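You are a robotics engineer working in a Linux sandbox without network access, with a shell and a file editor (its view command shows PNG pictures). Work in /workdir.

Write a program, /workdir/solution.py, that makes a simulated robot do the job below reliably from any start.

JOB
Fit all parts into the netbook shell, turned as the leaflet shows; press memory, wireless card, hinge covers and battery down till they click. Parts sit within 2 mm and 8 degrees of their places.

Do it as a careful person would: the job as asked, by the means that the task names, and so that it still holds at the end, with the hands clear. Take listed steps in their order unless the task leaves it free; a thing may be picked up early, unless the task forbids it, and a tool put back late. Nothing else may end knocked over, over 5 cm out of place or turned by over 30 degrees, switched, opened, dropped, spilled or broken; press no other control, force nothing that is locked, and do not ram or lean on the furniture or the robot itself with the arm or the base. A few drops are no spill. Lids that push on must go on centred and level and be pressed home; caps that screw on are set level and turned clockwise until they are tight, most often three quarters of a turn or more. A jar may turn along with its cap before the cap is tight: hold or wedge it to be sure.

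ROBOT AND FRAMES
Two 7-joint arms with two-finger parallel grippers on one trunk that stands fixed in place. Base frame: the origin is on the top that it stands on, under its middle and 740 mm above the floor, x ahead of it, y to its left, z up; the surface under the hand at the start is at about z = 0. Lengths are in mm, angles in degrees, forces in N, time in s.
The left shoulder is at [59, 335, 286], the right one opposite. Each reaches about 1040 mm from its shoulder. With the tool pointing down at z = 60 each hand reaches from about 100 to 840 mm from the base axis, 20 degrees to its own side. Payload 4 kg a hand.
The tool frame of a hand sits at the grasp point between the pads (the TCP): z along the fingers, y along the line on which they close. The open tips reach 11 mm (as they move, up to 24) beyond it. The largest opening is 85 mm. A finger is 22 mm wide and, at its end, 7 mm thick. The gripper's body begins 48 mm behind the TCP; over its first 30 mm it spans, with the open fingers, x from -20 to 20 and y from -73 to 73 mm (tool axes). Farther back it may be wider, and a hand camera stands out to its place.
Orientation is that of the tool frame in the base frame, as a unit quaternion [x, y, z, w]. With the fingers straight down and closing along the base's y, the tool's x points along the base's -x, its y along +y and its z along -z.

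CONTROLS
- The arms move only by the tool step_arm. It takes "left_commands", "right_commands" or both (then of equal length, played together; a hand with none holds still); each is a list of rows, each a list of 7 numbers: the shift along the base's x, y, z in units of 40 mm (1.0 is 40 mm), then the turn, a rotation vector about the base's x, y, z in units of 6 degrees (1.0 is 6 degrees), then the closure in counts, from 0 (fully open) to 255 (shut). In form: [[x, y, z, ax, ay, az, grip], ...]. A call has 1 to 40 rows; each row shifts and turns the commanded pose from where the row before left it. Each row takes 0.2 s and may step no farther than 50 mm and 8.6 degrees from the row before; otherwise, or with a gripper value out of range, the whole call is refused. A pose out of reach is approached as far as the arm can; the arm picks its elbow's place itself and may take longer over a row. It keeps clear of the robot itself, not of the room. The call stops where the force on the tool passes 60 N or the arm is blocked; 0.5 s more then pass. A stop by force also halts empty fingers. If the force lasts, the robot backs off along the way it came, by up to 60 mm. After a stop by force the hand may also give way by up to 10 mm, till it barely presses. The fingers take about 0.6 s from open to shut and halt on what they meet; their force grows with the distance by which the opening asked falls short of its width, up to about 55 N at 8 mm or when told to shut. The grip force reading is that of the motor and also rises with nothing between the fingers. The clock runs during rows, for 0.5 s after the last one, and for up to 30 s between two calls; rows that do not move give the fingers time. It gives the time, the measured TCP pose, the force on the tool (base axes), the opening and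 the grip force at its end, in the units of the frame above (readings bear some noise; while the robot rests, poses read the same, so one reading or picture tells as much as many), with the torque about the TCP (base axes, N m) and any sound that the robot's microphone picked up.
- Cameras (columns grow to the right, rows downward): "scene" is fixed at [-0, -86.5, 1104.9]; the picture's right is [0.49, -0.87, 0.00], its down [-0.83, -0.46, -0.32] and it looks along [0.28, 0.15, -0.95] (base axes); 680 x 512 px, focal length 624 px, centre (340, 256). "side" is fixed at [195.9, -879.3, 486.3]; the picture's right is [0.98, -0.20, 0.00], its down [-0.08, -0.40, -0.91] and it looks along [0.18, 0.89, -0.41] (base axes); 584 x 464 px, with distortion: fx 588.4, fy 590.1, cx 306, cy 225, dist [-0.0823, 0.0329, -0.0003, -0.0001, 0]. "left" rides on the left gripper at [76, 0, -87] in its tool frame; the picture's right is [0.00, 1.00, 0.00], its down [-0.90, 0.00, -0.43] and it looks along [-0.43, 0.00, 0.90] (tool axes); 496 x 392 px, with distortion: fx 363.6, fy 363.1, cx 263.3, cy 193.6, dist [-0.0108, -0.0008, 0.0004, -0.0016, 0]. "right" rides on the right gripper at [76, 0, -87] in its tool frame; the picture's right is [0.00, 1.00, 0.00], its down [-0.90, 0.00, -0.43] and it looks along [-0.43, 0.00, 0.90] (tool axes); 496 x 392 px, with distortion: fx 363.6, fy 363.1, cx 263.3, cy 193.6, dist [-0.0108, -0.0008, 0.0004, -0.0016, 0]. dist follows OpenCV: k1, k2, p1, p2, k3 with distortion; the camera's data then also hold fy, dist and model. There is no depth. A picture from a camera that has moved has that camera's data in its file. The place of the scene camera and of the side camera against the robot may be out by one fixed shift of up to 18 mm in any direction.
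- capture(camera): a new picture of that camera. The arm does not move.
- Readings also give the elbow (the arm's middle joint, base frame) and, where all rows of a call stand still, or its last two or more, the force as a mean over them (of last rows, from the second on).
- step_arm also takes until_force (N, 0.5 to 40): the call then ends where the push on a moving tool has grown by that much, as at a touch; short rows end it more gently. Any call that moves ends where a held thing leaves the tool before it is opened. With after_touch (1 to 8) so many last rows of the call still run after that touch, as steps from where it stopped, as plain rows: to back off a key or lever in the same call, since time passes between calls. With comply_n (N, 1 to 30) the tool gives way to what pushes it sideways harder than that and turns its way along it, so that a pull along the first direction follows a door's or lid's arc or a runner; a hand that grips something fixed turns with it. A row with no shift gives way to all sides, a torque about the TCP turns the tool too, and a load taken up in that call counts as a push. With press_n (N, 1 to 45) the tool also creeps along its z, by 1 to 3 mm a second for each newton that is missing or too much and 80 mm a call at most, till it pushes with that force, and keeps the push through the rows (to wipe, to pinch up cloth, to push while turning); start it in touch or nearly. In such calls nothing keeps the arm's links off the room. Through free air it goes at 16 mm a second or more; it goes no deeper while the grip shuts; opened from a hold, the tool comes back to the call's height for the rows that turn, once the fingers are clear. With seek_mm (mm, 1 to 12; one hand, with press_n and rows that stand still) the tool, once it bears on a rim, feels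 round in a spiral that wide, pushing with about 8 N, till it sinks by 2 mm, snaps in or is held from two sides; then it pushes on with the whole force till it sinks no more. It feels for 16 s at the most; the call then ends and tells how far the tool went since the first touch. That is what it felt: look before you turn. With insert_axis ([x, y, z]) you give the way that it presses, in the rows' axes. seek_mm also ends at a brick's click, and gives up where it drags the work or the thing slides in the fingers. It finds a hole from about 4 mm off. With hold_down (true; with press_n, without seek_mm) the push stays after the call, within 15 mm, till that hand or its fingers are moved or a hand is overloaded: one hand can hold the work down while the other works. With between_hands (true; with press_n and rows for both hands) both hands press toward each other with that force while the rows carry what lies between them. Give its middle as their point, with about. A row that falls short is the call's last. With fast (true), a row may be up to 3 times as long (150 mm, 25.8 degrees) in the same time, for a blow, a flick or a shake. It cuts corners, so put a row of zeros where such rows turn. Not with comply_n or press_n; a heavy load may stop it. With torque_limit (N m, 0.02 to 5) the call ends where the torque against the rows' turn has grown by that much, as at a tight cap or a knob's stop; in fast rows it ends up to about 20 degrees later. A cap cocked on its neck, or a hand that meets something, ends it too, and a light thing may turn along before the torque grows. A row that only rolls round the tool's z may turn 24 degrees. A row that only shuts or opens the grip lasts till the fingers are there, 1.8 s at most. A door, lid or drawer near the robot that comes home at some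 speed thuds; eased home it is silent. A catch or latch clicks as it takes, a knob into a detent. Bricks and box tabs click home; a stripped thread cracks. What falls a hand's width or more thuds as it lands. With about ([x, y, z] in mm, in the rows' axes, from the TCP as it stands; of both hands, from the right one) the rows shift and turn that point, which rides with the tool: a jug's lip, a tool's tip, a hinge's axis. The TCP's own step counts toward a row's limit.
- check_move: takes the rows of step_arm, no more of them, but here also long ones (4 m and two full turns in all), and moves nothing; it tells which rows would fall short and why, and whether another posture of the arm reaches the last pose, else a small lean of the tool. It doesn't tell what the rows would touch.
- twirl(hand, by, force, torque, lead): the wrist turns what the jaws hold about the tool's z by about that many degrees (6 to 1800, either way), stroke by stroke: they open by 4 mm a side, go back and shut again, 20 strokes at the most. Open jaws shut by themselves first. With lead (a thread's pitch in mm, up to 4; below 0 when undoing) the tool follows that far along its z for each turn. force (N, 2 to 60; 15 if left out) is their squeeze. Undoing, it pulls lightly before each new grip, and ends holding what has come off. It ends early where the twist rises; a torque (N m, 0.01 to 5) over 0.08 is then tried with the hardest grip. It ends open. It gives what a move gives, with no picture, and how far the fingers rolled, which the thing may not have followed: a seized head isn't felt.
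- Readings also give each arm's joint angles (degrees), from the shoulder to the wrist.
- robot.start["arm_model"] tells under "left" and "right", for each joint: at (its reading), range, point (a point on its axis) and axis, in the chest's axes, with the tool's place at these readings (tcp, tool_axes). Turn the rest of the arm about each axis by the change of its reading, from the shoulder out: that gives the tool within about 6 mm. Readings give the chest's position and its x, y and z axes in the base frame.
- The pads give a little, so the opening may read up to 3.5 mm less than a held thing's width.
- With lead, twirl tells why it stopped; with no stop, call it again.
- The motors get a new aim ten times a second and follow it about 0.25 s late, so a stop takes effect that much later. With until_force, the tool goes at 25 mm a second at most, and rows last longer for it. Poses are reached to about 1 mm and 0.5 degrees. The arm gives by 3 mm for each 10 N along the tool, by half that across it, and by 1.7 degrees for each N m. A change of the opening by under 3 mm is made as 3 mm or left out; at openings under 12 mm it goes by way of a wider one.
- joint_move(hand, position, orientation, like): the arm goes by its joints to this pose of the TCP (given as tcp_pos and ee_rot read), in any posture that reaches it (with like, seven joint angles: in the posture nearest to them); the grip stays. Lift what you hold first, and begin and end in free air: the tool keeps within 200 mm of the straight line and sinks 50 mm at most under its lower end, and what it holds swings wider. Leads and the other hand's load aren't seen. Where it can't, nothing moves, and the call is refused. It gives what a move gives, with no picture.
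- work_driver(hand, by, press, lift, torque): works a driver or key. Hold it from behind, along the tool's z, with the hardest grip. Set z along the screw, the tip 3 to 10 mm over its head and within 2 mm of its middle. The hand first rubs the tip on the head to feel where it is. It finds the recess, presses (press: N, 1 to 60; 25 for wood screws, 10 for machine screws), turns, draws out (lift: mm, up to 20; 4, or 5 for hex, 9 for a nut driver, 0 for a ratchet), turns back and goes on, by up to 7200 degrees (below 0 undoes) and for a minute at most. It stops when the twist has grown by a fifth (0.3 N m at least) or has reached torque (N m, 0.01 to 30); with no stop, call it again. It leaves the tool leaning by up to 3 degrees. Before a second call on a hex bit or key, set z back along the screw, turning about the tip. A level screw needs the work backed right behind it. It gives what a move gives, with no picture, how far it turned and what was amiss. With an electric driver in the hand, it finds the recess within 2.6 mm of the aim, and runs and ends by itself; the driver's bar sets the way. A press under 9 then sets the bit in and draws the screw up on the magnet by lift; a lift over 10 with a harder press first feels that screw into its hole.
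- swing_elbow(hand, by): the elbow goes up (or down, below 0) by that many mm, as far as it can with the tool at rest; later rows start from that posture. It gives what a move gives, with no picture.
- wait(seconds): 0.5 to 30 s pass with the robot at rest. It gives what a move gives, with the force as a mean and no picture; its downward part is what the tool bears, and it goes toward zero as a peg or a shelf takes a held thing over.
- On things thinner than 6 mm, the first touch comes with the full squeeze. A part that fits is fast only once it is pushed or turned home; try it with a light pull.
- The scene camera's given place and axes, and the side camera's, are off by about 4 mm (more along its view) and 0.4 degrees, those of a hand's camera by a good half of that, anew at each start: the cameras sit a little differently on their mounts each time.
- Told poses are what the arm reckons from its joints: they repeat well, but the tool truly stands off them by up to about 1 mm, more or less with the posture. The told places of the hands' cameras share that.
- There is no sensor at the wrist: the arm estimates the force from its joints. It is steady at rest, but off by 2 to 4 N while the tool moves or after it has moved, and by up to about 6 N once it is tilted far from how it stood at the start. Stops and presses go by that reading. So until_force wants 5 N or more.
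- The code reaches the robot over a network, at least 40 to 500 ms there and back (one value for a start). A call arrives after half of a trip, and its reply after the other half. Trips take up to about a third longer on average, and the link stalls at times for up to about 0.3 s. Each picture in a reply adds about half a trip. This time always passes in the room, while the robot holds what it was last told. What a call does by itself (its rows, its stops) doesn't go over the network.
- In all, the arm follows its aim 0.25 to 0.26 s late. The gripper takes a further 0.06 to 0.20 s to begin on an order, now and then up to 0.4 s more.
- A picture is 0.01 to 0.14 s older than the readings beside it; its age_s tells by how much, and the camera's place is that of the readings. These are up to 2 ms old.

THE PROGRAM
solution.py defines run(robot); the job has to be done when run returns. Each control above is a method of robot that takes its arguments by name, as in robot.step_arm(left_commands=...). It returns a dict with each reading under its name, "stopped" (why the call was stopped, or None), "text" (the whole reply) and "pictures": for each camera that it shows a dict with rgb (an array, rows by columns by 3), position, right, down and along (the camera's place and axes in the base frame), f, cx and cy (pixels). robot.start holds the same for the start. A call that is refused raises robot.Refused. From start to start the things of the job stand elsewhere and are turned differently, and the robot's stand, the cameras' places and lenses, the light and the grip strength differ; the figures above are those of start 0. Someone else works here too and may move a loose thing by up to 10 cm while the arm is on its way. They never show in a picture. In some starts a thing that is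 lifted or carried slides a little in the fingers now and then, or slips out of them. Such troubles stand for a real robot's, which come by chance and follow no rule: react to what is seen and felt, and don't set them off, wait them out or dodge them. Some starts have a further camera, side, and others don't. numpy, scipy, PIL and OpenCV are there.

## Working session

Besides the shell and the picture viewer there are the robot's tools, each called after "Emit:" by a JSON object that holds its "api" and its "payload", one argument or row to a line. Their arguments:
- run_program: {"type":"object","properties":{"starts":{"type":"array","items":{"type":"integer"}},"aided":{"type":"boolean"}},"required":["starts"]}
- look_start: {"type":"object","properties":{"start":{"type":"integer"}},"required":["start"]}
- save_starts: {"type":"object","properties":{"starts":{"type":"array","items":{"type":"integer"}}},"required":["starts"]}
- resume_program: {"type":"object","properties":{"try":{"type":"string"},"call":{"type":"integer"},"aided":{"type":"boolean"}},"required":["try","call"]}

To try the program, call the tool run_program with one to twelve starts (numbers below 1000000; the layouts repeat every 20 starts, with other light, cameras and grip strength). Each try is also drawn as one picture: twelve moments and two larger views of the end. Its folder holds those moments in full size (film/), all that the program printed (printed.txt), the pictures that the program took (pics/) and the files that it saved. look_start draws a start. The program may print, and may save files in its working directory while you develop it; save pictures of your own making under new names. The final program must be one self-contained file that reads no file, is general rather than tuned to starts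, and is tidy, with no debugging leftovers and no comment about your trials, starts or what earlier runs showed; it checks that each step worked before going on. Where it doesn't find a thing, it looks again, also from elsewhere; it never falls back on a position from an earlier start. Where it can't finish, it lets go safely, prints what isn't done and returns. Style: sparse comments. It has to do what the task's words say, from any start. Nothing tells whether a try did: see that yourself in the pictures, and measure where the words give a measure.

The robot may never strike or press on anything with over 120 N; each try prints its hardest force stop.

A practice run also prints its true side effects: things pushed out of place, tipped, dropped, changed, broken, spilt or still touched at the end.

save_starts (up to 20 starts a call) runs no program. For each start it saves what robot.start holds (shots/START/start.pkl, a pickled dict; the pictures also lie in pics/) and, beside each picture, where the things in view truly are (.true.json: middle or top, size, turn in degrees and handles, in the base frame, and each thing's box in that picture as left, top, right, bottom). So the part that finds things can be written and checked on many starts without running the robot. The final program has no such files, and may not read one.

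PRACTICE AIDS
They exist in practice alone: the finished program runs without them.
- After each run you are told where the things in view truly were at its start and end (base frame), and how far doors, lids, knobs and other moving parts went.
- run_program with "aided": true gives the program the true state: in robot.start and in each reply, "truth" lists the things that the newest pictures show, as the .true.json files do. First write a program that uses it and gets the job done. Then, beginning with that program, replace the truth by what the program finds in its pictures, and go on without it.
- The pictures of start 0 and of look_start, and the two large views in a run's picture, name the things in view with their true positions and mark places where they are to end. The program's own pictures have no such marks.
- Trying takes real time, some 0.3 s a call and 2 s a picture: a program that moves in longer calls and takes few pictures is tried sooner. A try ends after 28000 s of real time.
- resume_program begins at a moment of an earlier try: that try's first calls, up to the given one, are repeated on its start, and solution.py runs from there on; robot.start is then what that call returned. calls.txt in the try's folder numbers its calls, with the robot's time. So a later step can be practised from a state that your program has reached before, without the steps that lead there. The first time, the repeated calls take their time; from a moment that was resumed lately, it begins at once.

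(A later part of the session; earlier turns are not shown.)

```bash
cd /workdir && cat src/a_base.py src/b_stuff.py src/c_models.py
```

```text
"""Fits the parts into the netbook shell, in the leaflet's order, guided by the hand cameras."""
import collections
import functools
import itertools
import math

import cv2
import numpy as np
from scipy import ndimage
from scipy.optimize import least_squares
from scipy.spatial import ConvexHull, KDTree
from scipy.spatial.transform import Rotation
from scipy.stats import trim_mean


# ---------------------------------------------------------------- frames (mm, degrees)

UP = np.array([0.0, 0.0, 1.0])
DOWN = np.diag([-1.0, 1.0, -1.0])


def norm(v):
    return float(np.linalg.norm(v))


def unit(v):
    v = np.asarray(v, float)
    return v / np.maximum(np.linalg.norm(v, axis=-1, keepdims=True), 1e-12)


def turn(vector):
    return cv2.Rodrigues(np.radians(np.asarray(vector, float)))[0]


def turn_of(R):
    return Rotation.from_matrix(R).as_rotvec(degrees=True)


def rz(angle):
    return turn([0, 0, angle])


def frame(R=None, p=(0, 0, 0)):
    T = np.eye(4)
    if R is not None:
        T[:3, :3] = R
    T[:3, 3] = p
    return T


def flat(x, y, z=0.0, yaw=0.0):
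    return frame(rz(yaw), (x, y, z))


def inv(T):
    return frame(T[:3, :3].T, -T[:3, :3].T @ T[:3, 3])


def apply(T, points):
    return np.asarray(points, float) @ T[:3, :3].T + T[:3, 3]


def shifted(T, d):
    return frame(T[:3, :3], T[:3, 3] + d)


def raised(T, height):
    return shifted(T, UP * height)


def nudged(T, twist):
    """T after a small shift and turn that are given in its own axes."""
    return T @ frame(turn(twist[3:]), twist[:3])


def twist_between(A, B):
    D = inv(A) @ B
    return np.r_[D[:3, 3], turn_of(D[:3, :3])]


def yaw_of(T):
    return math.degrees(math.atan2(T[1, 0] - T[0, 1], T[0, 0] + T[1, 1]))


def tilt_of(T):
    return math.degrees(math.acos(np.clip(T[2, 2], -1, 1)))


def wrap(angle, period=360.0):
    return (angle + period / 2) % period - period / 2


def turn_onto(a, b):
    """The least turn that takes direction a to direction b."""
    axis = np.cross(a, b)
    if norm(axis) < 1e-9 and np.dot(a, b) < 0:
        return turn(180 * unit(np.cross(a, np.roll(a, 1) + [0.1, 0.2, 0.3])))
    return turn(unit(axis) * math.degrees(math.atan2(norm(axis), np.dot(a, b))))


# ---------------------------------------------------------------- shapes made of convex solids

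class Solid:
    def __init__(self, points, stuff, mark=False):
        self.points = np.asarray(points, float)
        self.stuff = stuff
        self.mark = mark

    def moved(self, T):
        return Solid(apply(T, self.points), self.stuff, self.mark)


def oblong(x, y, w, d):
    return np.array([[x + i * w / 2, y + j * d / 2] for i, j in ((-1, -1), (1, -1), (1, 1), (-1, 1))])


def sides(w, d, margin):
    """Points along the four sides of an oblong, moved inward by margin and kept away from its corners."""
    s = np.linspace(-1, 1, 6)
    return np.vstack([np.c_[s * (w / 2 - 4.6), np.full(6, k * (d / 2 - margin))] for k in (-1, 1)]
                     + [np.c_[np.full(6, k * (w / 2 - margin)), s * (d / 2 - 4.6)] for k in (-1, 1)])


def circle(x, y, diameter, n=16):
    a = 2 * np.pi * (np.arange(n) + 0.5) / n
    r = diameter / 2 / math.cos(math.pi / n) ** 0.7
    return np.c_[x + r * np.cos(a), y + r * np.sin(a)]


def stack(stuff, *levels):
    return Solid(np.vstack([np.c_[outline, np.full(len(outline), z)] for outline, z in levels]), stuff)


def prism(stuff, outline, z0, z1):
    return stack(stuff, (outline, z0), (outline, z1))


def box(stuff, x, y, w, d, z0, z1):
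    return prism(stuff, oblong(x, y, w, d), z0, z1)


def mark(stuff, outline, z, layer=1):
    """Something printed on a top face."""
    return Solid(prism(stuff, outline, z - 0.3, z + 0.03 * layer).points, stuff, True)


def scatter(solid, hull, spacing):
    """Evenly spread points on a solid's faces, as rows of place, normal, area and stuff."""
    shown = hull.simplices.min(1) >= solid.mark * len(solid.points) // 2
    a, b, c = solid.points[hull.simplices[shown]].transpose(1, 0, 2)
    ends = np.cumsum(np.linalg.norm(np.cross(b - a, c - a), axis=1) / 2)
    k = np.arange(math.ceil(ends[-1] / spacing ** 2)) + 0.5
    at = k * ends[-1] / len(k)
    f = np.searchsorted(ends, at)
    begins = np.r_[0, ends[:-1]]
    u, v = np.sqrt((at - begins[f]) / (ends[f] - begins[f]))[:, None], (k * 0.618034 % 1)[:, None]
    return np.c_[a[f] + u * (b[f] + v * (c[f] - b[f]) - a[f]), hull.equations[shown][f, :3],
                 np.tile([ends[-1] / len(k), STUFFS.index(solid.stuff)], (len(k), 1))]


class Model:
    """A rigid thing: its planes for ray casting, and points along its edges and on its faces."""

    def __init__(self, solids, spacing=2.0):
        self.solids = solids
        self.corners = np.vstack([s.points for s in solids])
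        self.low, self.high = self.corners.min(0), self.corners.max(0)
        self.stuffs = np.array([STUFFS.index(s.stuff) for s in solids])
        self.middles = np.array([(s.points.min(0) + s.points.max(0)) / 2 for s in solids])
        self.radii = np.array([np.linalg.norm(s.points - m, axis=1).max() for s, m in zip(solids, self.middles)])
        self.planes, edges, faces, first = [], [], [], 0
        for solid in solids:
            hull = ConvexHull(solid.points)
            planes = hull.equations
            self.planes.append(planes[np.unique(planes.round(4), axis=0, return_index=True)[1]])
            faces.append(scatter(solid, hull, spacing))
            for f, others in enumerate(hull.neighbors):
                for g in others[others > f]:
                    a, b = np.intersect1d(hull.simplices[f], hull.simplices[g])
                    facing = planes[f, :3] @ planes[g, :3]
                    on_top = min(a, b) >= len(solid.points) // 2
                    if facing < 0.9995 and (on_top or not solid.mark):
                        n = max(1, round(norm(solid.points[a] - solid.points[b]) / spacing))
                        edges += [np.r_[first + a, first + b, (k + 0.5) / n, planes[f, :3], planes[g, :3]]
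                                  for k in range(n)]
            first += len(solid.points)
        edges = np.array(edges)
        self.ends, self.share = edges[:, :2].astype(int), edges[:, 2:3]
        self.sides = edges[:, 3:].reshape(-1, 2, 3)
        a, b = self.corners[self.ends[:, 0]], self.corners[self.ends[:, 1]]
        self.edge_points, self.edge_ways = a + self.share * (b - a), unit(b - a)
        owners = np.repeat(np.arange(len(solids)), [len(s.points) for s in solids])[self.ends[::8, 0]]
        self.wires = [np.vstack([s.points, self.edge_points[::8][owners == k]]) for k, s in enumerate(solids)]
        self.skin, self.normals, self.areas, self.skin_stuffs = self.bare_faces(np.vstack(faces))
        self.cloud = np.vstack([self.corners, self.edge_points, self.skin])
        self.middle, self.size = (self.low + self.high) / 2, self.high - self.low
        self.radius = norm(self.size) / 2
        self.box = np.array(list(itertools.product(*zip(self.low, self.high))))

    def bare_faces(self, faces):
        outside = faces[:, :3] + 0.01 * faces[:, 3:6]
        bare = np.ones(len(faces), bool)
        for planes in self.planes:
            bare &= (outside @ planes[:, :3].T + planes[:, 3]).max(1) > 0
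        return faces[bare, :3], faces[bare, 3:6], faces[bare, 6], faces[bare, 7].astype(int)

    def seen_from_above(self, T):
        return np.vstack([self.corners, self.edge_points, self.skin[self.normals @ T[2, :3] > 0.2]])

    def cast(self, origin, rays):
        """Per ray: the distance to the first solid, its stuff (-1: none) and its normal there."""
        depth = np.full(len(rays), np.inf)
        stuff = np.full(len(rays), -1)
        normal = np.zeros((len(rays), 3))
        to = self.middles - origin
        near = (to ** 2).sum(1) - (rays @ to.T) ** 2 <= self.radii ** 2 + 1e-6
        for k in np.flatnonzero(near.any(0)):
            i = np.flatnonzero(near[:, k])
            planes = self.planes[k]
            slope = rays[i] @ planes[:, :3].T
            slope[np.abs(slope) < 1e-9] = 1e-9
            t = -(planes[:, :3] @ origin + planes[:, 3]) / slope
            enter = np.where(slope < 0, t, -np.inf)
            face, t_in = enter.argmax(1), enter.max(1)
            hit = (t_in < np.where(slope > 0, t, np.inf).min(1)) & (t_in > 0) & (t_in < depth[i])
            i = i[hit]
            depth[i], stuff[i], normal[i] = t_in[hit], self.stuffs[k], planes[face[hit], :3]
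        return depth, stuff, normal


class Assembly(Model):
    """The edges and solids of several things together, in the frame of the first."""

    def __init__(self, things):
        parts = [(thing.kind.model, inv(things[0].pose) @ thing.pose) for thing in things]
        self.planes = [planes @ inv(T) for model, T in parts for planes in model.planes]
        fields = [(model.stuffs, model.radii, apply(T, model.middles), apply(T, model.edge_points),
                   model.edge_ways @ T[:3, :3].T, model.sides @ T[:3, :3].T) for model, T in parts]
        self.stuffs, self.radii, self.middles, self.edge_points, self.edge_ways, self.sides = map(np.concatenate, zip(*fields))

# ---------------------------------------------------------------- what the things look like

# Per stuff: its colour, how much darker and brighter light and shade make it, and how much its saturation varies.
LOOKS = {
    'black': ((61, 60, 58), 0.25, 1.6, 0.03), 'white': ((208, 207, 199), 0.55, 1.2, 0.01),
    'grey': ((104, 103, 101), 0.45, 1.15, 0.03), 'metal': ((186, 185, 183), 0.33, 1.4, 0.05),
    'green': ((55, 102, 66), 0.5, 1.25, 0.13), 'gold': ((212, 183, 95), 0.6, 1.2, 0.11),
    'red': ((168, 58, 50), 0.35, 1.2, 0.25), 'purple': ((122, 70, 142), 0.35, 1.2, 0.15),
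    'yellow': ((212, 176, 54), 0.4, 1.15, 0.19), 'orange': ((216, 132, 54), 0.5, 1.15, 0.19),
    'copper': ((135, 74, 40), 0.35, 1.7, 0.17), 'blue': ((70, 98, 160), 0.5, 1.2, 0.1),
    'mat': ((75, 112, 142), 0.5, 1.25, 0.04), 'wood': ((186, 160, 117), 0.42, 1.25, 0.05),
    'hole': ((46, 45, 43), 0.2, 1.7, 0.05), 'label': ((215, 214, 207), 0.55, 1.2, 0.01),
    'print': ((131, 130, 128), 0.4, 1.7, 0.01), 'worktop': ((150, 150, 144), 0.5, 1.3, 0.02),
    'mirror': ((172, 163, 146), 0.4, 1.5, 0.12),
}
STUFFS = list(LOOKS)
COLOURS = np.array([look[0] for look in LOOKS.values()], float)
TONE_LOW, TONE_STEP, TONE_BINS = np.array([2.6, -1.0, -1.5]), np.array([0.1, 0.02, 0.02]), (32, 128, 128)


def tone_of(rgb):
    """Brightness, redness and blueness, all as logarithms."""
    r, g, b = np.moveaxis(np.log(rgb + 10), -1, 0)
    return np.stack([(r + g + b) / 3, r - g, b - g], -1)


def tone_code(rgb):
    bins = ((tone_of(rgb) - TONE_LOW) / TONE_STEP).astype(np.int32)
    return np.ravel_multi_index(np.moveaxis(bins, -1, 0), TONE_BINS, mode='clip').astype(np.int32)


def likeness_of(colour, darkest, brightest, spread):
    """Per tone code, from 0 to 1: how much it looks like this stuff."""
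    light, red, blue = np.ix_(*[low + step * (np.arange(n) + 0.5) for low, step, n in zip(TONE_LOW, TONE_STEP, TONE_BINS)])
    low, usual, high = tone_of(np.outer([darkest, 1, brightest], colour))[:, 0]
    shaded = tone_of((np.exp(light[..., None]) - 10) / (np.exp(usual) - 10) * colour)
    red, blue, hue = red - shaded[..., 1], blue - shaded[..., 2], np.arctan2(shaded[..., 2], shaded[..., 1])
    grain = 0.02 + 1.3 / np.exp(light)
    far = (((light - np.clip(light, low, high)) / 0.1) ** 2
           + ((red * np.cos(hue) + blue * np.sin(hue)) / (grain + spread)) ** 2
           + ((blue * np.cos(hue) - red * np.sin(hue)) / (grain + 0.3 * spread)) ** 2)
    return (1 / (1 + (far / 6) ** 2)).astype(np.float32).ravel()


LIKENESS = np.array([likeness_of(*look) for look in LOOKS.values()])

FLOOR = 3.0
MAT_THICKNESS = 8.0
CLICK_TRAVEL = 1.1


def rounded(w, d, r):
    arcs = [np.radians(90 * k + np.linspace(0, 90, 5)) for k in range(4)]
    return np.vstack([c + r * np.c_[np.cos(a), np.sin(a)]
                      for c, a in zip(np.roll(oblong(0, 0, w - 2 * r, d - 2 * r), 2, 0), arcs)])


def ring(stuff, inner, outer, z0, z1):
    return [prism(stuff, np.array([inner[k - 1], outer[k - 1], outer[k], inner[k]]), z0, z1) for k in range(len(inner))]


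def wall(stuff, a, b, z0, z1):
    """A 2 mm wall to the right of the line from a to b, bevelled toward that line."""
    a, b = np.array(a, float), np.array(b, float)
    out = unit([b[1] - a[1], a[0] - b[0]])
    foot, top = (np.array([a + t * out, a + 2 * out, b + 2 * out, b + t * out]) for t in (0, 1.85))
    return stack(stuff, (foot, z0), (foot, z1 - 1.1), (top, z1))


def pocket(x, y, w, d):
    corners = oblong(x, y, w + 0.75, d + 0.75)
    ways = unit(corners - np.roll(corners, 1, 0))
    return [wall('grey', corners[k - 1] - 2 * ways[k], corners[k] + 2 * ways[k], FLOOR, FLOOR + 3.5) for k in range(4)]


def socket(x, y, w, d, arm):
    w, d = w / 2 + 0.38, d / 2 + 0.38
    lines = np.array([[[w, -d - 2], [w, d + 2]], [[w + 2, d], [w - arm, d]], [[w - arm, -d], [w + 2, -d]]])
    return [wall('black', *(side * line + [x, y]), 2, 6.5) for side in (-1, 1) for line in lines]


def peg(stuff, x, y, z0, z1):
    return stack(stuff, (circle(x, y, 3.7, 10), z0), (circle(x, y, 3.7, 10), z1 - 2.4), (circle(x, y, 0.8, 10), z1))


def holes(places, z, diameter, collar=0):
    return ([mark('gold', circle(x, y, collar), z) for x, y in places if collar]
            + [mark('hole', circle(x, y, diameter, 12), z, 2) for x, y in places])


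def shell_solids():
    """x runs to the right in the leaflet, y to the back, z up from the mat."""
    inner = rounded(260, 178, 6)
    solids = [prism('white', inner, 0, FLOOR)] + ring('white', inner, rounded(266.3, 184.3, 9.15), 0, 10)
    for place in ((0, 63, 186, 44), (52, 9, 45, 45), (55, -64, 54, 39), (-50, -72, 36, 24),
                  (-114, -71, 20, 28), (114, -71, 20, 28), (117, 20, 18, 14)):
        solids += pocket(*place)
    solids += [peg('grey', x, -64, FLOOR, 13) for x in (19, 91)]
    solids += [peg('grey', x, y, FLOOR, 11) for x in (-114, 114) for y in (50, 74)]
    for x, y in ((87, -15), (87, -33), (-37, 26), (9, -10), (-115, 26)):
        solids += [peg('grey', x, y, FLOOR, 12), prism('grey', circle(x, y, 9), FLOOR, 5.5)]
    return solids + [prism('grey', circle(x, y, 7.1), FLOOR, 5.5) for x, y in ((117, -24), (-115, -44), (-33, -44))]


def board_solids():
    holder = circle(-32, -24, 25.1)
    return ([box('green', 0, 0, 140, 86, 0, 2), box('label', -22, 17, 24, 24, 2, 3.2),
             box('metal', -62, -4, 16, 26, 2, 14), box('metal', -62, -25, 16, 17, 2, 15),
             box('black', 24, -24, 50.2, 16.2, 2, 4), box('black', 46, 22, 22.1, 16.1, 2, 4),
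             box('black', 18, 12, 12, 12, 2, 2.5), prism('metal', circle(-32, -24, 19.4, 20), 2, 3.3),
             peg('hole', -45, 17, 2, 11.5), peg('hole', 1, 17, 2, 11.5)]
            + [wall('black', holder[k - 1], holder[k], 2, 5) for k in range(len(holder))]
            + socket(24, -24, 67.7, 30, 16.2) + socket(46, 22, 30, 27, 5.4)
            + holes([(-62, 34), (16, 34), (62, -2)], 2, 4.5, 9.3))


def rounded_box(stuff, w, d, h, r):
    ways = unit(list(itertools.product((0, 1), repeat=3))[1:])
    corner = np.array([w, d, h]) / 2 - r + r * ways
    return Solid(np.vstack([corner * signs for signs in itertools.product((-1, 1), repeat=3)]) + UP * h / 2, stuff)


def tapered(stuff, w, d, z0, z1, z2, inset):
    return stack(stuff, (oblong(0, 0, w, d), z0), (oblong(0, 0, w, d), z1), (oblong(0, 0, w - 2 * inset, d - 2 * inset), z2))


def tip_reach(width):
    """How far the finger tips reach beyond the TCP at this opening."""
    return math.sqrt(57.5 ** 2 - (width / 2 - 5.5) ** 2) - 33


def pad_solids(width):
    tip, a = tip_reach(width), np.radians(np.linspace(0, 90, 5))
    side = np.vstack([[11, tip - 37.4], np.c_[6.3 + 4.7 * np.cos(a), tip - 4.7 + 4.7 * np.sin(a)]])
    side = np.vstack([side, side * [-1, 1]])
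    return [Solid([[x, s * (width / 2 + y), z] for x, z in side for y in span], stuff)
            for s in (-1, 1) for stuff, span in (('black', (0.1, 1.6)), ('grey', (1.6, 6.7)))]


@functools.lru_cache(maxsize=None)
def fingers(width):
    """A hull of both fingers at this opening (whole mm), in the tool's frame."""
    tip = tip_reach(width)
    levels = ((22, 7, tip), (22, 7, tip - 13), (28, 30, tip - 49), (40, 34, tip - 75))
    return Model([stack('black', *[(oblong(0, s * (width + thick) / 2, wide, thick), z) for wide, thick, z in pair])
                  for s in (-1, 1) for pair in zip(levels, levels[1:])], 9)


WRIST = Model([box('black', 0, 0, 44, 160, -80, -42), prism('black', circle(0, 0, 92, 12), -260, -66),
               prism('black', circle(0, 0, 130, 12), -360, -260), box('black', 66, 0, 72, 96, -125, -69),
               box('black', -54, 0, 28, 60, -118, -72), box('black', 57, 0, 56, 96, -185, -145)], 14)


class Grip:
    """A pair of opposite faces: their middle, the axis between them, and their extent (across, along the axis, up)."""

    def __init__(self, middle, axis, size, cost=0.0):
        self.middle, self.axis, self.size, self.cost = np.array(middle, float), np.array(axis, float), size, cost


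def grip_x(x, y, w, d, z0, z1, cost=0.0):
    return Grip((x, y, (z0 + z1) / 2), (1, 0, 0), (d, w, z1 - z0), cost)


def grip_y(x, y, w, d, z0, z1, cost=0.0):
    return Grip((x, y, (z0 + z1) / 2), (0, 1, 0), (w, d, z1 - z0), cost)


def grips_box(x, y, w, d, z0, z1, cost=0.0):
    return [grip_x(x, y, w, d, z0, z1, cost), grip_y(x, y, w, d, z0, z1, cost)]


def grips_block(w, d, h):
    return grips_box(0, 0, w, d, 0, h) + [Grip((0, 0, h / 2), (0, 0, 1), (w, h, d))]


def grips_round(diameter, h):
    return ([Grip((0, 0, h / 2), rz(a)[:, 0], (2, diameter, h)) for a in range(0, 180, 15)]
            + [Grip((0, 0, h / 2), UP, (0.7 * diameter, h, 0.7 * diameter))])


class Sign:
    """Pairs of a dark and a light point, on the face whose frame is given; plain faces have less contrast than least."""

    def __init__(self, face, dark, light, least=0.3):
        self.normal, self.least = face[:3, 2], least
        self.dark, self.light = (apply(face, np.c_[points, np.zeros(len(points))]) for points in (dark, light))


class Kind:
    """A sort of thing. turns: in how many turns about z it is alike (0: in all); flips: alike upside down;
    rests: which of its directions may point up besides z; signs: what tells a block's faces apart."""

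    def __init__(self, name, solids, grips=(), turns=1, flips=False, rests=(), signs=(), spacing=1.6):
        self.name, self.model, self.grips, self.signs = name, Model(solids, spacing), grips, signs
        self.turns, self.flips, self.rests = turns, flips, unit([UP, *rests])
        self.flip = frame(turn([180, 0, 0]), 2 * self.model.middle)
        self.stuff = np.bincount(self.model.skin_stuffs).argmax()

    def twins(self):
        """The moves after which a block fills nearly the same room, one for each side that its top may face."""
        size, middle = self.model.size, self.model.middle
        turns = [turn(v) for v in ([0, 0, 0], [180, 0, 0], [90, 0, 0], [-90, 0, 0], [0, 90, 0], [0, -90, 0])]
        return [frame(R, middle - R @ middle) for R in turns if np.abs(np.abs(R @ size) - size).max() < 1.3]

    def alike(self):
        """The moves after which it looks the same."""
        moves = [flat(0, 0, 0, 360 * k / (self.turns or 24)) for k in range(self.turns or 24)]
        return moves + [T @ self.flip for T in moves if self.flips]

    def apart(self, A, B):
        """How far its corners lie apart in two poses."""
        return min(np.linalg.norm(apply(A @ T - B, self.model.box), axis=1).max() for T in self.alike())

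    def resting(self, up):
        """If this direction of it points up: on which of its rests it comes to lie, and through what angle it falls."""
        ups = np.array([rz(360 * k / (self.turns or 24)) @ up for k in range(self.turns or 24)])
        if self.flips:
            ups[:, 2] = np.abs(ups[:, 2])
        nearness = (ups @ self.rests.T).max(0)
        return self.rests[nearness.argmax()], math.degrees(math.acos(min(1.0, nearness.max())))


ANY_FACE = ((1, 0, 0), (0, 1, 0), (0, 0, -1))
INLET_ENDS = [frame(np.array([[0, 0, s], [s, 0, 0], [0, 1, 0]]), (9 * s, 0, 10)) for s in (-1, 1)]

SHELL = Kind('shell', shell_solids(), spacing=2.2)
SPEAKER = Kind('speaker', [box('black', 0, 0, 20, 28, 0, 14.4), mark('metal', circle(0, 0, 16, 20), 14.4),
                           mark('black', circle(0, 0, 13, 20), 14.4, 2)], grips_block(20, 28, 14.4), 2, rests=ANY_FACE,
               signs=[Sign(flat(0, 0, 14.4), circle(0, 0, 9), circle(0, 0, 14.5), 0.1)])
READER = Kind('card reader', [box('yellow', 0, 0, 36.1, 24.1, 0, 10.3), mark('black', oblong(0, 0, 27, 3), 10.3)],
              grips_block(36, 24, 10.3), 2, rests=ANY_FACE,
              signs=[Sign(flat(0, 0, 10.3), oblong(0, 0, 16, 0.5), oblong(0, 0, 16, 12))])
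DRIVE = Kind('flash drive', [box('metal', 0, 0, 54, 39, 0, 10), mark('label', oblong(0, 0, 42, 30), 10),
                             mark('orange', oblong(0, 10.5, 42, 9), 10, 2)], grips_box(0, 0, 54, 39, 0, 10), spacing=2)
PORT = Kind('port board', [box('green', 0, 0, 44, 34, 0, 1.8), box('metal', 13, 0, 16, 28, 1.8, 12)]
            + holes([(-15, -9), (-15, 9)], 1.8, 5.2, 9.3), grips_box(13, 0, 16, 28, 1.8, 12))
INLET = Kind('charging inlet', [box('purple', 0, 0, 18, 14, 0, 14.4)]
             + [mark('black', circle(0, 0, 5, 12), 0).moved(T) for T in INLET_ENDS], grips_block(18, 14, 14.4), 2,
             rests=ANY_FACE, signs=[Sign(T, circle(0, 0, 1.5), circle(0, 0, 7.5)) for T in INLET_ENDS], spacing=1.2)
BUFFER = Kind('drive buffer', [prism('red', circle(0, 0, 11, 20), 0, 13)] + holes([(0, 0)], 13, 4.4),
              grips_round(11, 13), 0, flips=True, rests=[(1, 0, 0)], spacing=1.2)
BOARD = Kind('main board', board_solids(), [grip_y(-3, -24, 18, 34.8, 2, 6.5), grip_y(51, -24, 18, 34.8, 2, 6.5, 4),
                                            grip_x(46, 22, 34.8, 31.8, 2, 6.5, 4), grip_x(-62, -4, 16, 26, 2, 14, 4)],
             spacing=2.2)
# The coin's side mirrors the ground, so only its top is looked for.
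COIN = Kind('coin cell', [Solid(prism('mirror', circle(0, 0, 24, 24), 0, 5).points, 'mirror', True)], grips_round(24, 5), 0)
WIRELESS = Kind('wireless card', [box('red', 0, 0, 30, 27, 0, 1.6), mark('gold', oblong(0, -11.7, 26, 3.6), 1.6),
                                  box('metal', 0, 2, 20, 15, 1.6, 3.9)], grips_box(0, 0, 30, 27, 0, 3.6))
MEMORY = Kind('memory module', [box('blue', 0, 0, 67.6, 30, 0, 1.7), mark('gold', oblong(0, -13, 62, 3.6), 1.7)]
              + [box('black', x, 3, 11, 13, 1.7, 3.6) for x in (-24, -8, 8, 24)], [grip_y(0, 0, 67.6, 30, -1.2, 3.6)])
FAN = Kind('fan', [box('black', 0, 0, 45, 45, 0, 10.6), mark('hole', circle(0, 0, 40.6, 24), 10.6),
                   mark('black', circle(0, 0, 17), 10.6, 2), mark('metal', circle(0, 0, 13.6), 10.6, 3)],
           grips_box(0, 0, 45, 45, 0, 10.6), 4, spacing=2)
SINK = Kind('heat sink', [box('copper', 0, 0, 34.4, 34, 0, 12), box('copper', 0, 0, 58, 12, 0, 1.6)]
            + holes([(-23, 0), (23, 0)], 1.6, 5), grips_box(0, 0, 34.4, 34, 0, 12), 2)
HINGE = Kind('hinge', [box('metal', 0, 0, 24, 36, 0, 2), tapered('metal', 14, 10, 2, 15, 18, 2)]
             + holes([(0, -12), (0, 12)], 2, 5.2), grips_box(0, 0, 14, 10, 2, 15), 2,
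             rests=[(0.91, 0, -0.41), (0, 0.72, -0.7)], spacing=1.4)
COVER = Kind('hinge cover', [rounded_box('black', 19.2, 15.2, 18, 2)], grips_block(19, 15, 18), 2, rests=ANY_FACE,
             signs=[Sign(frame(turn([180, 0, 0])), sides(19.2, 15.2, 3.6), sides(19.2, 15.2, 2), 0.235)], spacing=1.2)
BATTERY = Kind('battery', [box('black', 0, 0, 186, 44, 0, 19), mark('label', oblong(0, 0, 90.4, 30.4), 19),
                           mark('print', oblong(28, 0, 24, 16), 19, 2)],
               [grip_y(x, 0, 30, 44, 0, 19, abs(x) / 10) for x in (0, 25, -25, 50, -50)], spacing=2.5)
STRIP = Kind('foam strip', [box('grey', 0, 0, 60, 8, 0, 7)], turns=2)
PAD = Kind('foam pad', [box('grey', 0, 0, 20, 24, 0, 7)], turns=2)
MAT = Kind('mat', [box('mat', 0, 0, 700, 310, 0, MAT_THICKNESS)], turns=2, spacing=3)
CLICKING = MEMORY, WIRELESS, COVER, BATTERY
LEAFLET = Model([stack('label', (oblong(0, 1, 423, 2), 0), (oblong(0, 138, 423, 2), 275))], 6)
```

```bash
cd /workdir && cat src/f_bench.py src/i_find.py src/i_search.py
```

```text
# ---------------------------------------------------------------- what stands on the bench

UNSEEN = 285.0


class Thing:
    def __init__(self, kind, pose):
        self.kind, self.pose = kind, pose
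        self.seat = None
        self.studied = False
        self.refused = False

    @property
    def range(self):
        """From how far it is best looked at."""
        return 150 + self.kind.model.radius

    @property
    def middle(self):
        return apply(self.pose, self.kind.model.middle)

    def cloud(self):
        return apply(self.pose, self.kind.model.seen_from_above(self.pose))


class Seat:
    """A part's place: on which thing, where in its frame, and how high the walls or pegs round it stand."""

    def __init__(self, kind, on, x, y, z, rim):
        self.kind, self.on, self.place, self.rim = kind, on, flat(x, y, z), rim
        self.thing = None
        self.clicked = False

    def poses(self):
        return [self.on.thing.pose @ self.place @ T for T in self.kind.alike()]

    def nearest(self, T):
        """The pose in this seat that is turned most like T."""
        best = max(self.poses(), key=lambda S: np.trace(S[:3, :3].T @ T[:3, :3]))
        best = raised(best, CLICK_TRAVEL * (self.kind in CLICKING and not self.clicked))
        return best if self.kind.turns else best @ flat(0, 0, 0, yaw_of(inv(best) @ T))

    def takes(self, T):
        """Whether a part in this pose lies in this seat."""
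        off = apply(T - self.nearest(T), self.kind.model.box)
        return norm(off.mean(0)[:2]) < 1.3 and abs(off.mean(0)[2]) < 1.4 and np.linalg.norm(off, axis=1).max() < 2.2


def leaflet_seats(shell):
    """The places in the order in which the leaflet fills them."""
    board = Seat(BOARD, shell, -53, -8, 5.7, 6.5)
    hinges = [Seat(HINGE, shell, x, 62, 3.5, 7.5) for x in (-114, 114)]
    return [Seat(SPEAKER, shell, -114, -71, 3.5, 3), Seat(SPEAKER, shell, 114, -71, 3.5, 3),
            Seat(READER, shell, -50, -72, 3.6, 3), Seat(DRIVE, shell, 55, -64, 3.4, 3.1),
            Seat(PORT, shell, 102, -24, 5.8, 6.2), Seat(INLET, shell, 117, 20, 3.4, 3.1),
            Seat(BUFFER, shell, 19, -64, 3.1, 10), Seat(BUFFER, shell, 91, -64, 3.1, 10),
            board,
            Seat(COIN, board, -32, -24, 3.1, 1.9), Seat(WIRELESS, board, 46, 22, 4.3, 1.5), Seat(MEMORY, board, 24, -24, 4.4, 1.5),
            Seat(FAN, shell, 52, 9, 3.4, 3.1), Seat(SINK, board, -22, 17, 3.4, 8.1),
            *hinges, *[Seat(COVER, hinge, 0, 0, 2.6, 14.5) for hinge in hinges],
            Seat(BATTERY, shell, 0, 63, 4.2, 2)]


class Bench:
    """The known things, and a map of how high anything else may stand."""

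    CELL = 5.0
    CORNER = np.array([-500.0, -1200.0])
    SHAPE = (360, 480)

    def __init__(self, posts):
        self.things = []
        self.mistaken = []
        self.table = 0.0
        self.rng = np.random.default_rng(0)
        self.grid = self.CORNER + self.CELL * (np.moveaxis(np.indices(self.SHAPE), 0, -1) + 0.5)
        self.posts = np.zeros(self.SHAPE)
        for middle, radius, height in posts:
            self.posts[np.linalg.norm(self.grid - middle[:2], axis=-1) < radius] = height
        self.uneven = np.zeros(self.SHAPE, bool)
        self.barred = self.posts
        self.leaflet = np.zeros(self.SHAPE)
        self.hull = np.maximum(self.posts, UNSEEN)

    def place_wall(self, shell):
        """Keeps the arms away from whatever stands behind the leaflet."""
        behind = (self.grid - shell[:2, 3]) @ shell[:2, 1] * np.sign(shell[:2, 1] @ shell[:2, 3]) - 345
        self.barred = np.maximum(self.posts, np.where(behind > 0, UNSEEN + 12 * behind, 0))
        self.hull = np.maximum(self.barred, UNSEEN)

    def loose(self):
        return [thing for thing in self.things if thing.kind.grips and not thing.seat]

    def cells(self, points):
        ij = np.clip((points[..., :2] - self.CORNER) // self.CELL, 0, np.array(self.SHAPE) - 1).astype(int)
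        return ij[..., 0], ij[..., 1]

    def screens(self, kind, pose, own=(), below=()):
        """What may hide a thing's edges, each with the distance behind an edge within which it spoils that edge."""
        def listed(view):
            found, eye = own_fingers(view), view.camera[:3, 3]
            for other in self.things:
                a, b = apply(pose, kind.model.middle) - eye, other.middle - eye
                if (other not in own and other.kind is not MAT
                        and norm(unit(a) - unit(b)) < kind.model.radius / norm(a) + other.kind.model.radius / norm(b)):
                    found.append((other.kind.model, other.pose, -0.5 if other in below or other.kind is SHELL else 2.0))
            return found
        return listed

    def ground(self, points):
        """The height of the table or the mat under these points."""
        heights = np.full(points.shape[:-1], self.table)
        for mat in (thing.pose for thing in self.things if thing.kind is MAT):
            heights[(np.abs((points[..., :2] - mat[:2, 3]) @ mat[:2, :2]) < MAT.model.high[:2]).all(-1)] += MAT_THICKNESS
        return heights

    def gap_under(self, kind, pose):
        points = apply(pose, kind.model.edge_points)
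        return (points[:, 2] - self.ground(points)).min()

    def heights(self, without=None):
        heights = np.maximum(self.hull, self.table)
        for thing in self.things:
            if thing is not without:
                points = thing.cloud()
                np.maximum.at(heights, self.cells(points), points[:, 2])
        return ndimage.grey_dilation(heights, 3)

    def headroom(self, heights, poses, points):
        """Per pose: how far these points of the hand stay above everything."""
        poses = np.array(poses)
        p = points @ poses[:, :3, :3].transpose(0, 2, 1) + poses[:, None, :3, 3]
        return (p[..., 2] - heights[self.cells(p)]).min(1)

    def cloud(self, middle, reach, without=None):
        """Points on everything near middle, the table included."""
        steps = np.arange(-reach, reach, 3.0)
        ground = np.stack(np.meshgrid(middle[0] + steps, middle[1] + steps, [0.0]), -1).reshape(-1, 3)
        ground[:, 2] = np.maximum(self.hull[self.cells(ground)], self.table)
        points = np.vstack([ground] + [t.cloud() for t in self.things if t is not without
                                       and norm(t.middle - middle) < 1.5 * reach + t.kind.model.radius])
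        return points[(np.abs(points[:, :2] - middle[:2]) < reach).all(1)]

# ---------------------------------------------------------------- finding the shell and the mat; calibrating a camera

def own_fingers(view):
    return [(fingers(round(view.width)), view.tool, 1.0)]


def mosaic(bench, views, height, layer_of):
    """Per cell of the bench: the mean of what the views show there at this height, or 0."""
    points = np.dstack([bench.grid, np.full(bench.SHAPE, bench.table + height)])
    total, count = np.zeros(bench.SHAPE), np.zeros(bench.SHAPE)
    for view in views:
        values, shown = view.pick(layer_of(view), points)
        total += shown * values
        count += shown
    return total / np.maximum(count, 1)


def bluish(rgb):
    return rgb[..., 1:].mean(-1) > 1.35 * rgb[..., 0] + 3


def blue_map(bench, views):
    return mosaic(bench, views, MAT_THICKNESS, lambda view: 2.0 * bluish(view.image) - 1)


def best_match(bench, values, pattern, yaws):
    """Where values are 1 on a pattern's first area and -1 on its second; a score of 2 is a perfect match."""
    half = round(260 / bench.CELL)
    spots = bench.CELL * (np.moveaxis(np.indices((2 * half + 1,) * 2), 0, -1) - half)
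    best = -math.inf, None
    for yaw in yaws:
        high, low = pattern(*np.moveaxis(spots @ rz(yaw)[:2, :2], -1, 0))
        score = cv2.filter2D(values.astype(np.float32), -1, high / high.sum() - low / low.sum(), borderType=cv2.BORDER_CONSTANT)
        ij = np.unravel_index(score.argmax(), score.shape)
        if score[ij] > best[0]:
            best = score[ij], flat(*bench.grid[ij], bench.table, yaw)
    return best


def guess_shell(bench, views):
    """Where a gap in the blue is most like the shell's outline."""
    def outline(x, y):
        beyond = np.maximum(np.abs(x) - SHELL.model.high[0], np.abs(y) - SHELL.model.high[1])
        return (beyond > 3) & (beyond < 25), beyond < -3

    return raised(best_match(bench, blue_map(bench, views), outline, range(-180, 0, 5))[1], MAT_THICKNESS)


def fit_shell(guess, views):
    """The better fit of the shell's two ways round."""
    return max((fit_edges(SHELL.model, guess @ flat(0, 0, 0, yaw), views, (8, 5, 3, 1.5, 1), (8, 8, 2, 0.1, 0.1, 4),
                          own_fingers) for yaw in (0, 180)), key=lambda fit: fit.score)


def find_mat(bench, views, shell):
    blue = ndimage.binary_opening(blue_map(bench, views) > 0, iterations=2)
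    labels = ndimage.label(ndimage.binary_dilation(blue, iterations=3))[0] * blue
    near = blue & (np.linalg.norm(bench.grid - shell[:2, 3], axis=-1) < 200)
    cells = bench.grid[labels == np.bincount(labels[near]).argmax()]
    middle, size, yaw = cv2.minAreaRect(cells.astype(np.float32))
    pose = flat(*middle, bench.table, yaw + 90 * (size[0] < size[1]))
    if pose[:2, 1] @ shell[:2, 1] < 0:
        pose = pose @ flat(0, 0, 0, 180)
    return fit_edges(MAT.model, pose, views, (8, 4, 2, 1), (8, 8, 0.01, 0.01, 0.01, 2), own_fingers).pose


def white_balance(views):
    """The gain that gives the mat its usual colour."""
    colours = np.array([view.rgb[::4, ::4] for view in views], float).reshape(-1, 3)
    colours = colours[bluish(colours) & (colours[:, 2] > 50)]
    return COLOURS[STUFFS.index('mat')] / np.median(colours, 0) if len(colours) > 300 else 1.0


PADS = Model(pad_solids(85.1), 1.5)


def calibrate(views, shell):
    """Where the camera sits on its tool, from pictures of the shell and of the open finger pads; and the shell's pose."""
    guesses = [shifted(shell, 8 * way) for way in np.vstack([np.zeros(3), np.eye(3), -np.eye(3)])]
    fits = [max((fit_edges(SHELL.model, T, [view], (7, 4, 2, 1), (4, 4, 4, 0.3, 0.3, 0.5), own_fingers) for T in guesses),
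                key=lambda fit: fit.score) for view in views]
    seen = [(view.tool, inv(view.camera) @ fit.pose) for view, fit in zip(views, fits) if fit.score > 0.35]
    starts = itertools.product((-3, 3), (-2.5, 2.5), (-7, -3.5, 0, 3.5, 7))
    view, pads = max(((view, fit_edges(PADS, nudged(view.tool, [*start, 0, 0, 0]), [view], (8, 5, 3, 1.5, 1), (3, 3, 3, 0.3, 0.3, 0.3)))
                      for start, view in zip(starts, itertools.cycle(views[:3]))), key=lambda pair: pair[1].score)
    pads = inv(view.camera) @ pads.pose

    def misfit(x):
        mount, place = nudged(MOUNT, x[:6]), nudged(shell, x[6:])
        errors = [twist_between(tool, place @ inv(mount @ T)) / [0.3, 0.3, 0.3, 0.05, 0.05, 0.05] for tool, T in seen]
        return np.concatenate(errors + [x[:6] / [3, 3, 3, 0.3, 0.3, 0.3], x[6:] / 30, (mount @ pads)[:3, 3] / [0.5, 0.2, 0.15]])

    r = least_squares(misfit, np.zeros(12), loss='soft_l1')
    note('calib', r.x, r.fun[-3:], [round(f.score, 2) for f in fits], np.abs(r.fun[:-15]).max(initial=0))
    return nudged(MOUNT, r.x[:6]), nudged(shell, r.x[6:])


# ---------------------------------------------------------------- finding parts

class Sighting:
    """A guess at a thing, with how well its colours and its edges agree with the pictures."""

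    def __init__(self, kind, pose, edges, views, gap):
        self.kind, self.pose, self.edges, self.views = kind, pose, edges, views
        rest, fall = kind.resting(pose[2, :3])
        self.oddness = 0.04 * (fall > 0.5) + 0.05 * (rest[2] < 0.9) + 0.03 * np.clip(gap - 2.5, 0, 5) * (kind.model.size[2] > 7)
        self.middle = apply(self.pose, kind.model.middle)
        self.judge()

    def judge(self):
        model = self.kind.model
        gained, area = colour_match(model, self.pose[None], self.views, 1500)
        self.colours = gained[0] / max(area[0], 1.0)
        spill = []
        for view in self.views:
            wide = max(4, round(4 * view.f[0] / norm(self.middle - view.camera[:3, 3])))
            at = np.flatnonzero(view.silhouette(model, self.pose, wide) & ~view.silhouette(model, self.pose, 1) & view.open)
            spill += list(np.maximum(view.news(self.kind.stuff, at), 0))
        self.spill = np.mean(spill or [0])
        self.quality = self.colours + self.edges - 1.5 * self.spill - self.oddness
        self.merit = (self.quality - 0.4 * (len(self.views) < 2)) * (area[0] / len(self.views)) ** 0.2


def colour_match(model, poses, views, most):
    """Per pose: the area in which the model accounts for the pictures better than what is known, and its whole area."""
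    step = max(1, len(model.skin) // most)
    points = np.c_[model.skin, np.ones(len(model.skin))][::step].T.astype(np.float32)
    faces = (model.normals * model.areas[:, None] * step)[::step].T.astype(np.float32)
    gained, area = np.zeros(len(poses)), np.zeros(len(poses))
    for view in views:
        A = (inv(view.camera) @ poses).astype(np.float32)
        to_eye = -unit(np.einsum('njk,nj->nk', A[:, :3, :3], A[:, :3, 3])).astype(np.float32)
        at = view.index(*(A[:, k] @ points for k in range(3)))
        weight = np.maximum(to_eye @ faces, 0) * view.open.take(at)
        gained += (weight * view.news(model.skin_stuffs[::step], at)).sum(1)
        area += weight.sum(1)
    return gained, area


def poses_from(kind, states, table):
    """A state is x, y, the lowest corner's height, the yaw, the tilt about x and y, and the number of the rest."""
    model = kind.model
    rests = np.array([turn_onto(rest, UP) for rest in kind.rests])[states[:, 6].astype(int)]
    tilts, yaws = (Rotation.from_rotvec(v, degrees=True) for v in (states[:, [4, 5, 5]] * [1, 1, 0], np.outer(states[:, 3], UP)))
    poses = np.tile(np.eye(4), (len(states), 1, 1))
    poses[:, :3, :3] = R = (tilts * yaws).as_matrix() @ rests
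    poses[:, :2, 3] = states[:, :2] - (R @ model.middle)[:, :2]
    poses[:, 2, 3] = table + states[:, 2] - (R[:, 2] @ model.corners.T).min(1)
    return poses


def rough_poses(kind, spot, spread, views, table, rng):
    """Poses near spot whose colours match well: half of them lying flat, half tilted, on each of the kind's rests."""
    n, kept, tries = 500, 6, 14
    tilt = 16 if kind.model.radius < 45 else 7
    groups = np.array(list(itertools.product(range(len(kind.rests)), (0, 1))))
    rest, tilted = np.repeat(groups, n, 0).T
    N = len(rest)
    states = np.c_[rng.normal(spot[:2], spread, (N, 2)), rng.choice([0, 8, 8, 15], N), rng.uniform(0, 360, N),
                   rng.normal(0, tilt, (N, 2)) * tilted[:, None], rest]
    scores = colour_match(kind.model, poses_from(kind, states, table), views, 120)[0]
    best = (np.argsort(-scores.reshape(-1, n))[:, :kept] + n * np.arange(len(groups))[:, None]).ravel()
    states, tilted = states[best], tilted[best]
    for scale in np.geomspace(1, 0.1, 11):
        steps = rng.normal(0, scale, (len(states), tries, 7)) * [spread / 2 + 1, spread / 2 + 1, 4, 14, tilt / 2, tilt / 2, 0]
        steps *= rng.random(steps.shape) < 0.6
        steps[:, :, 4:6] *= tilted[:, None, None]
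        steps[:, 0] = 0
        trials = states[:, None] + steps
        trials[..., 2] = np.clip(trials[..., 2], 0, 32)
        trials[..., 4:6] = np.clip(trials[..., 4:6], -40, 40)
        scores = colour_match(kind.model, poses_from(kind, trials.reshape(-1, 7), table), views, 260)[0].reshape(-1, tries)
        states, scores = trials[np.arange(len(states)), scores.argmax(1)], scores.max(1)
    poses, found = poses_from(kind, states, table), []
    leading = (scores.reshape(-1, kept) == scores.reshape(-1, kept).max(1, keepdims=True)).ravel()
    for k in np.lexsort([-scores, ~leading]):
        if scores[k] > 0.7 * scores.max() and not any(
                tilted[k] == t and kind.apart(poses[k], T) < 2.5 + kind.model.radius / 12 for T, t in found):
            found.append((poses[k], tilted[k]))
    return found


def best_views(views, spot, radius, most=4):
    """The views that show spot best, from sides that differ."""
    shown = {view: view.shows(spot, radius) for view in views}
    left, chosen = [view for view in views if shown[view] > 0.5], []

    def cost(view):
        way = spot - view.camera[:3, 3]
        alike = [max(0.0, 1 - norm(unit(way) - unit(spot - other.camera[:3, 3])) / 0.4) for other in chosen]
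        return norm(way) / 300 + 2 * unit(way)[2] + sum(alike) - 4 * shown[view]

    while left and len(chosen) < most:
        chosen.append(min(left, key=cost))
        left.remove(chosen[-1])
    return chosen


def sightings(bench, kind, spot, spread, views, most, guesses=()):
    """The likely poses of a thing of this kind near spot, best first."""
    fits = []
    for T, tilted in [(T, True) for T in guesses] + rough_poses(kind, spot, spread, views, bench.table, bench.rng)[:most]:
        slack = stiffness_in(T, apply(T, kind.model.middle), (3, 3, 3, *[8 if tilted else 0.02] * 2, 8))
        fits.append(fit_edges(kind.model, T, views, (5, 3, 1.5, 1)[kind.model.radius < 30:], slack, bench.screens(kind, T)))
    length = max([1] + [fit.count for fit in fits])
    found = [Sighting(kind, fit.pose, 0.3 + (fit.score - 0.3) * fit.count / length, views, bench.gap_under(kind, fit.pose))
             for fit in fits]
    return sorted(found, key=lambda sighting: -sighting.quality)


def contrast(kind, pose, views):
    """How plainly the views show a block's signs if it has this pose, or None if none of them faces a camera."""
    found = []
    for sign, view in itertools.product(kind.signs, views):
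        dark, light = apply(pose, sign.dark), apply(pose, sign.light)
        facing = unit(view.camera[:3, 3] - dark[0]) @ pose[:3, :3] @ sign.normal
        if facing > 0.33 and view.open.take(view.find(light)).all():
            dark, light = (sample(view.image, view.project(points)[None])[0].mean(-1) for points in (dark, light))
            found.append((trim_mean(np.log((light + 5) / (dark + 5)), 0.25), facing ** 2))
    return np.average([value for value, _ in found], weights=[weight for _, weight in found]) if found else None


def likely_spots(bench, kind, views, count):
    """Places where the views show unaccounted colours in about the amounts that this kind has."""
    model = kind.model
    areas = np.bincount(model.skin_stuffs, model.areas * np.maximum(model.normals[:, 2], 0))
    stuffs = np.flatnonzero(areas > 0.04 * areas.sum())
    points = np.dstack([bench.grid, np.full(bench.SHAPE, bench.table + 6 + 0.7 * model.high[2])])
    news, seen = np.zeros((len(stuffs) + 1, *bench.SHAPE)), np.zeros(bench.SHAPE)
    for view in views:
        at = view.find(points)
        shown = view.open.take(at)
        weight = unit(points[shown] - view.camera[:3, 3])[:, 2] ** 6
        news[:, shown] += weight * np.vstack([np.maximum(view.news(stuffs[:, None], at[shown]), 0), view.known.take(at[shown])])
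        seen[shown] += weight
    news /= seen + 0.2
    side = 2 * round(max(model.size[:2]) / 2 / bench.CELL) + 1
    inner, outer = (ndimage.uniform_filter(news, (1, n, n)) * (n * bench.CELL) ** 2 for n in (side, side + 6))
    clear = (outer - inner)[-1] / (((side + 6) ** 2 - side ** 2) * bench.CELL ** 2)
    score = np.minimum(inner[:-1], areas[stuffs, None, None]).sum(0) / areas[stuffs].sum() * clear ** 2
    score = ndimage.uniform_filter(score, max(1, side // 3)) * (np.maximum(bench.leaflet, bench.barred) < 20)
    spots = []
    while len(spots) < count and score.max() > 0.03:
        spots.append(points[np.unravel_index(score.argmax(), score.shape)])
        score[np.linalg.norm(points - spots[-1], axis=-1) < 0.8 * model.radius + 9] = 0
    return spots


def detect(bench, wanted, views):
    """Adds to the bench as many of the wanted kinds as the views show, the big ones first."""
    wanted = list(wanted)
    for least in (60, 25, 0):
        kinds = list(dict.fromkeys(kind for kind in wanted if kind.model.radius > least))
        if not kinds:
            continue
        for view in views:
            view.account(bench.things)
        found = []
        for kind in kinds:
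            for spot in likely_spots(bench, kind, views, wanted.count(kind) + 5):
                chosen = best_views(views, spot, 0.8 * kind.model.radius + 5)
                if chosen:
                    found += sightings(bench, kind, spot, 3 + kind.model.radius / 7, chosen, 6)[:1]
        while found:
            best = max(found, key=lambda sighting: sighting.merit)
            found.remove(best)
            good = best.kind in wanted and best.quality > 0.6 and best.colours > 0.15 and sum(
                kind is best.kind and norm(spot - best.middle) < 15 for kind, spot in bench.mistaken) < 2
            note('  seen' if good else '  not' if best.colours > 0.1 else None, best.kind.name, best.middle, 'c%.2f e%.2f s%.2f q%.2f' % (best.colours, best.edges, best.spill, best.quality), len(best.views))
            if good:
                wanted.remove(best.kind)
                bench.things.append(Thing(best.kind, best.pose))
                rivals = [s for s in found if norm(s.middle - best.middle) < s.kind.model.radius + best.kind.model.radius]
                for view in {view for rival in rivals for view in rival.views}:
                    view.account(bench.things)
                for rival in rivals:
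                    rival.judge()
        wanted = [kind for kind in wanted if kind not in kinds]


# ---------------------------------------------------------------- finding out where the room is free

def see_through(view, bench, worktops=False):
    """The pixels that show only the table and known things, or else the grey worktops next to it."""
    view.account(bench.things)
    strange = view.known < 0.72
    per_mm = view.f[0] / (view.camera[2, 3] - bench.table)
    if worktops:
        grey = (cv2.medianBlur(LIKENESS[STUFFS.index('worktop')][view.code], 5) > 0.6).astype(np.uint8)
        strange &= cv2.morphologyEx(grey, cv2.MORPH_OPEN, disc(round(12 * per_mm))) == 0
    for thing in bench.things:
        if thing.kind is not MAT:
            strange &= ~view.silhouette(thing.kind.model, thing.pose, round(2.5 * per_mm))
    strange = cv2.morphologyEx(strange.astype(np.uint8), cv2.MORPH_OPEN, disc(round(3.2 * per_mm)))
    return (cv2.morphologyEx(strange, cv2.MORPH_CLOSE, disc(5)) == 0) & view.open


def carved(bench, views, reach=700, worktops=False):
    """Per cell: the height up to which something unknown may stand on it."""
    ground = bench.ground(bench.grid).ravel()
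    places, hull = bench.grid.reshape(-1, 2), np.full(ground.shape, UNSEEN)
    for view in views:
        clear = see_through(view, bench, worktops)
        cells = np.flatnonzero(np.linalg.norm(places - view.camera[:2, 3], axis=1) < reach)
        for level in np.r_[0:40:4, 40:UNSEEN:12]:
            cells = cells[hull[cells] > ground[cells] + level]
            free = cells[clear.take(view.find(np.c_[places[cells], ground[cells] + level]))]
            hull[free] = ground[free] + level if level else bench.table
    return hull.reshape(bench.SHAPE)


def leaflet_ramp(bench, views, shell):
    """The heights of the leaflet that leans back behind the shell, or 0; views from the side would look under it."""
    def foot(x, y):
        return (np.abs(x) < 210) & (y > 0) & (y < 30), (np.abs(x) < 245) & (y > -25) & (y < 30) & ((y < 0) | (np.abs(x) > 220))

    strange = mosaic(bench, views, 0.0, lambda view: 1.0 - 2.0 * see_through(view, bench))
    strange[np.linalg.norm(bench.grid - apply(shell, [0, 200, 0])[:2], axis=-1) > 400] = 0
    score, guess = best_match(bench, strange, foot, yaw_of(shell) + np.arange(-16, 17, 2))
    if score < 1.0:
        return np.zeros(bench.SHAPE)
    fit = fit_edges(LEAFLET, guess, views, (8, 4, 2), (8, 8, 0.1, 1, 0.1, 3), own_fingers)
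    note('leaflet', score, fit.score, twist_between(shell, guess)[[0, 1, 5]], twist_between(shell, fit.pose))
    x, y = np.moveaxis((bench.grid - fit.pose[:2, 3]) @ fit.pose[:2, :2], -1, 0)
    return np.where((np.abs(x) < LEAFLET.high[0] + 5) & (y > -6) & (y < 300), np.clip(8 + 2.1 * y, 5, UNSEEN), 0)
```

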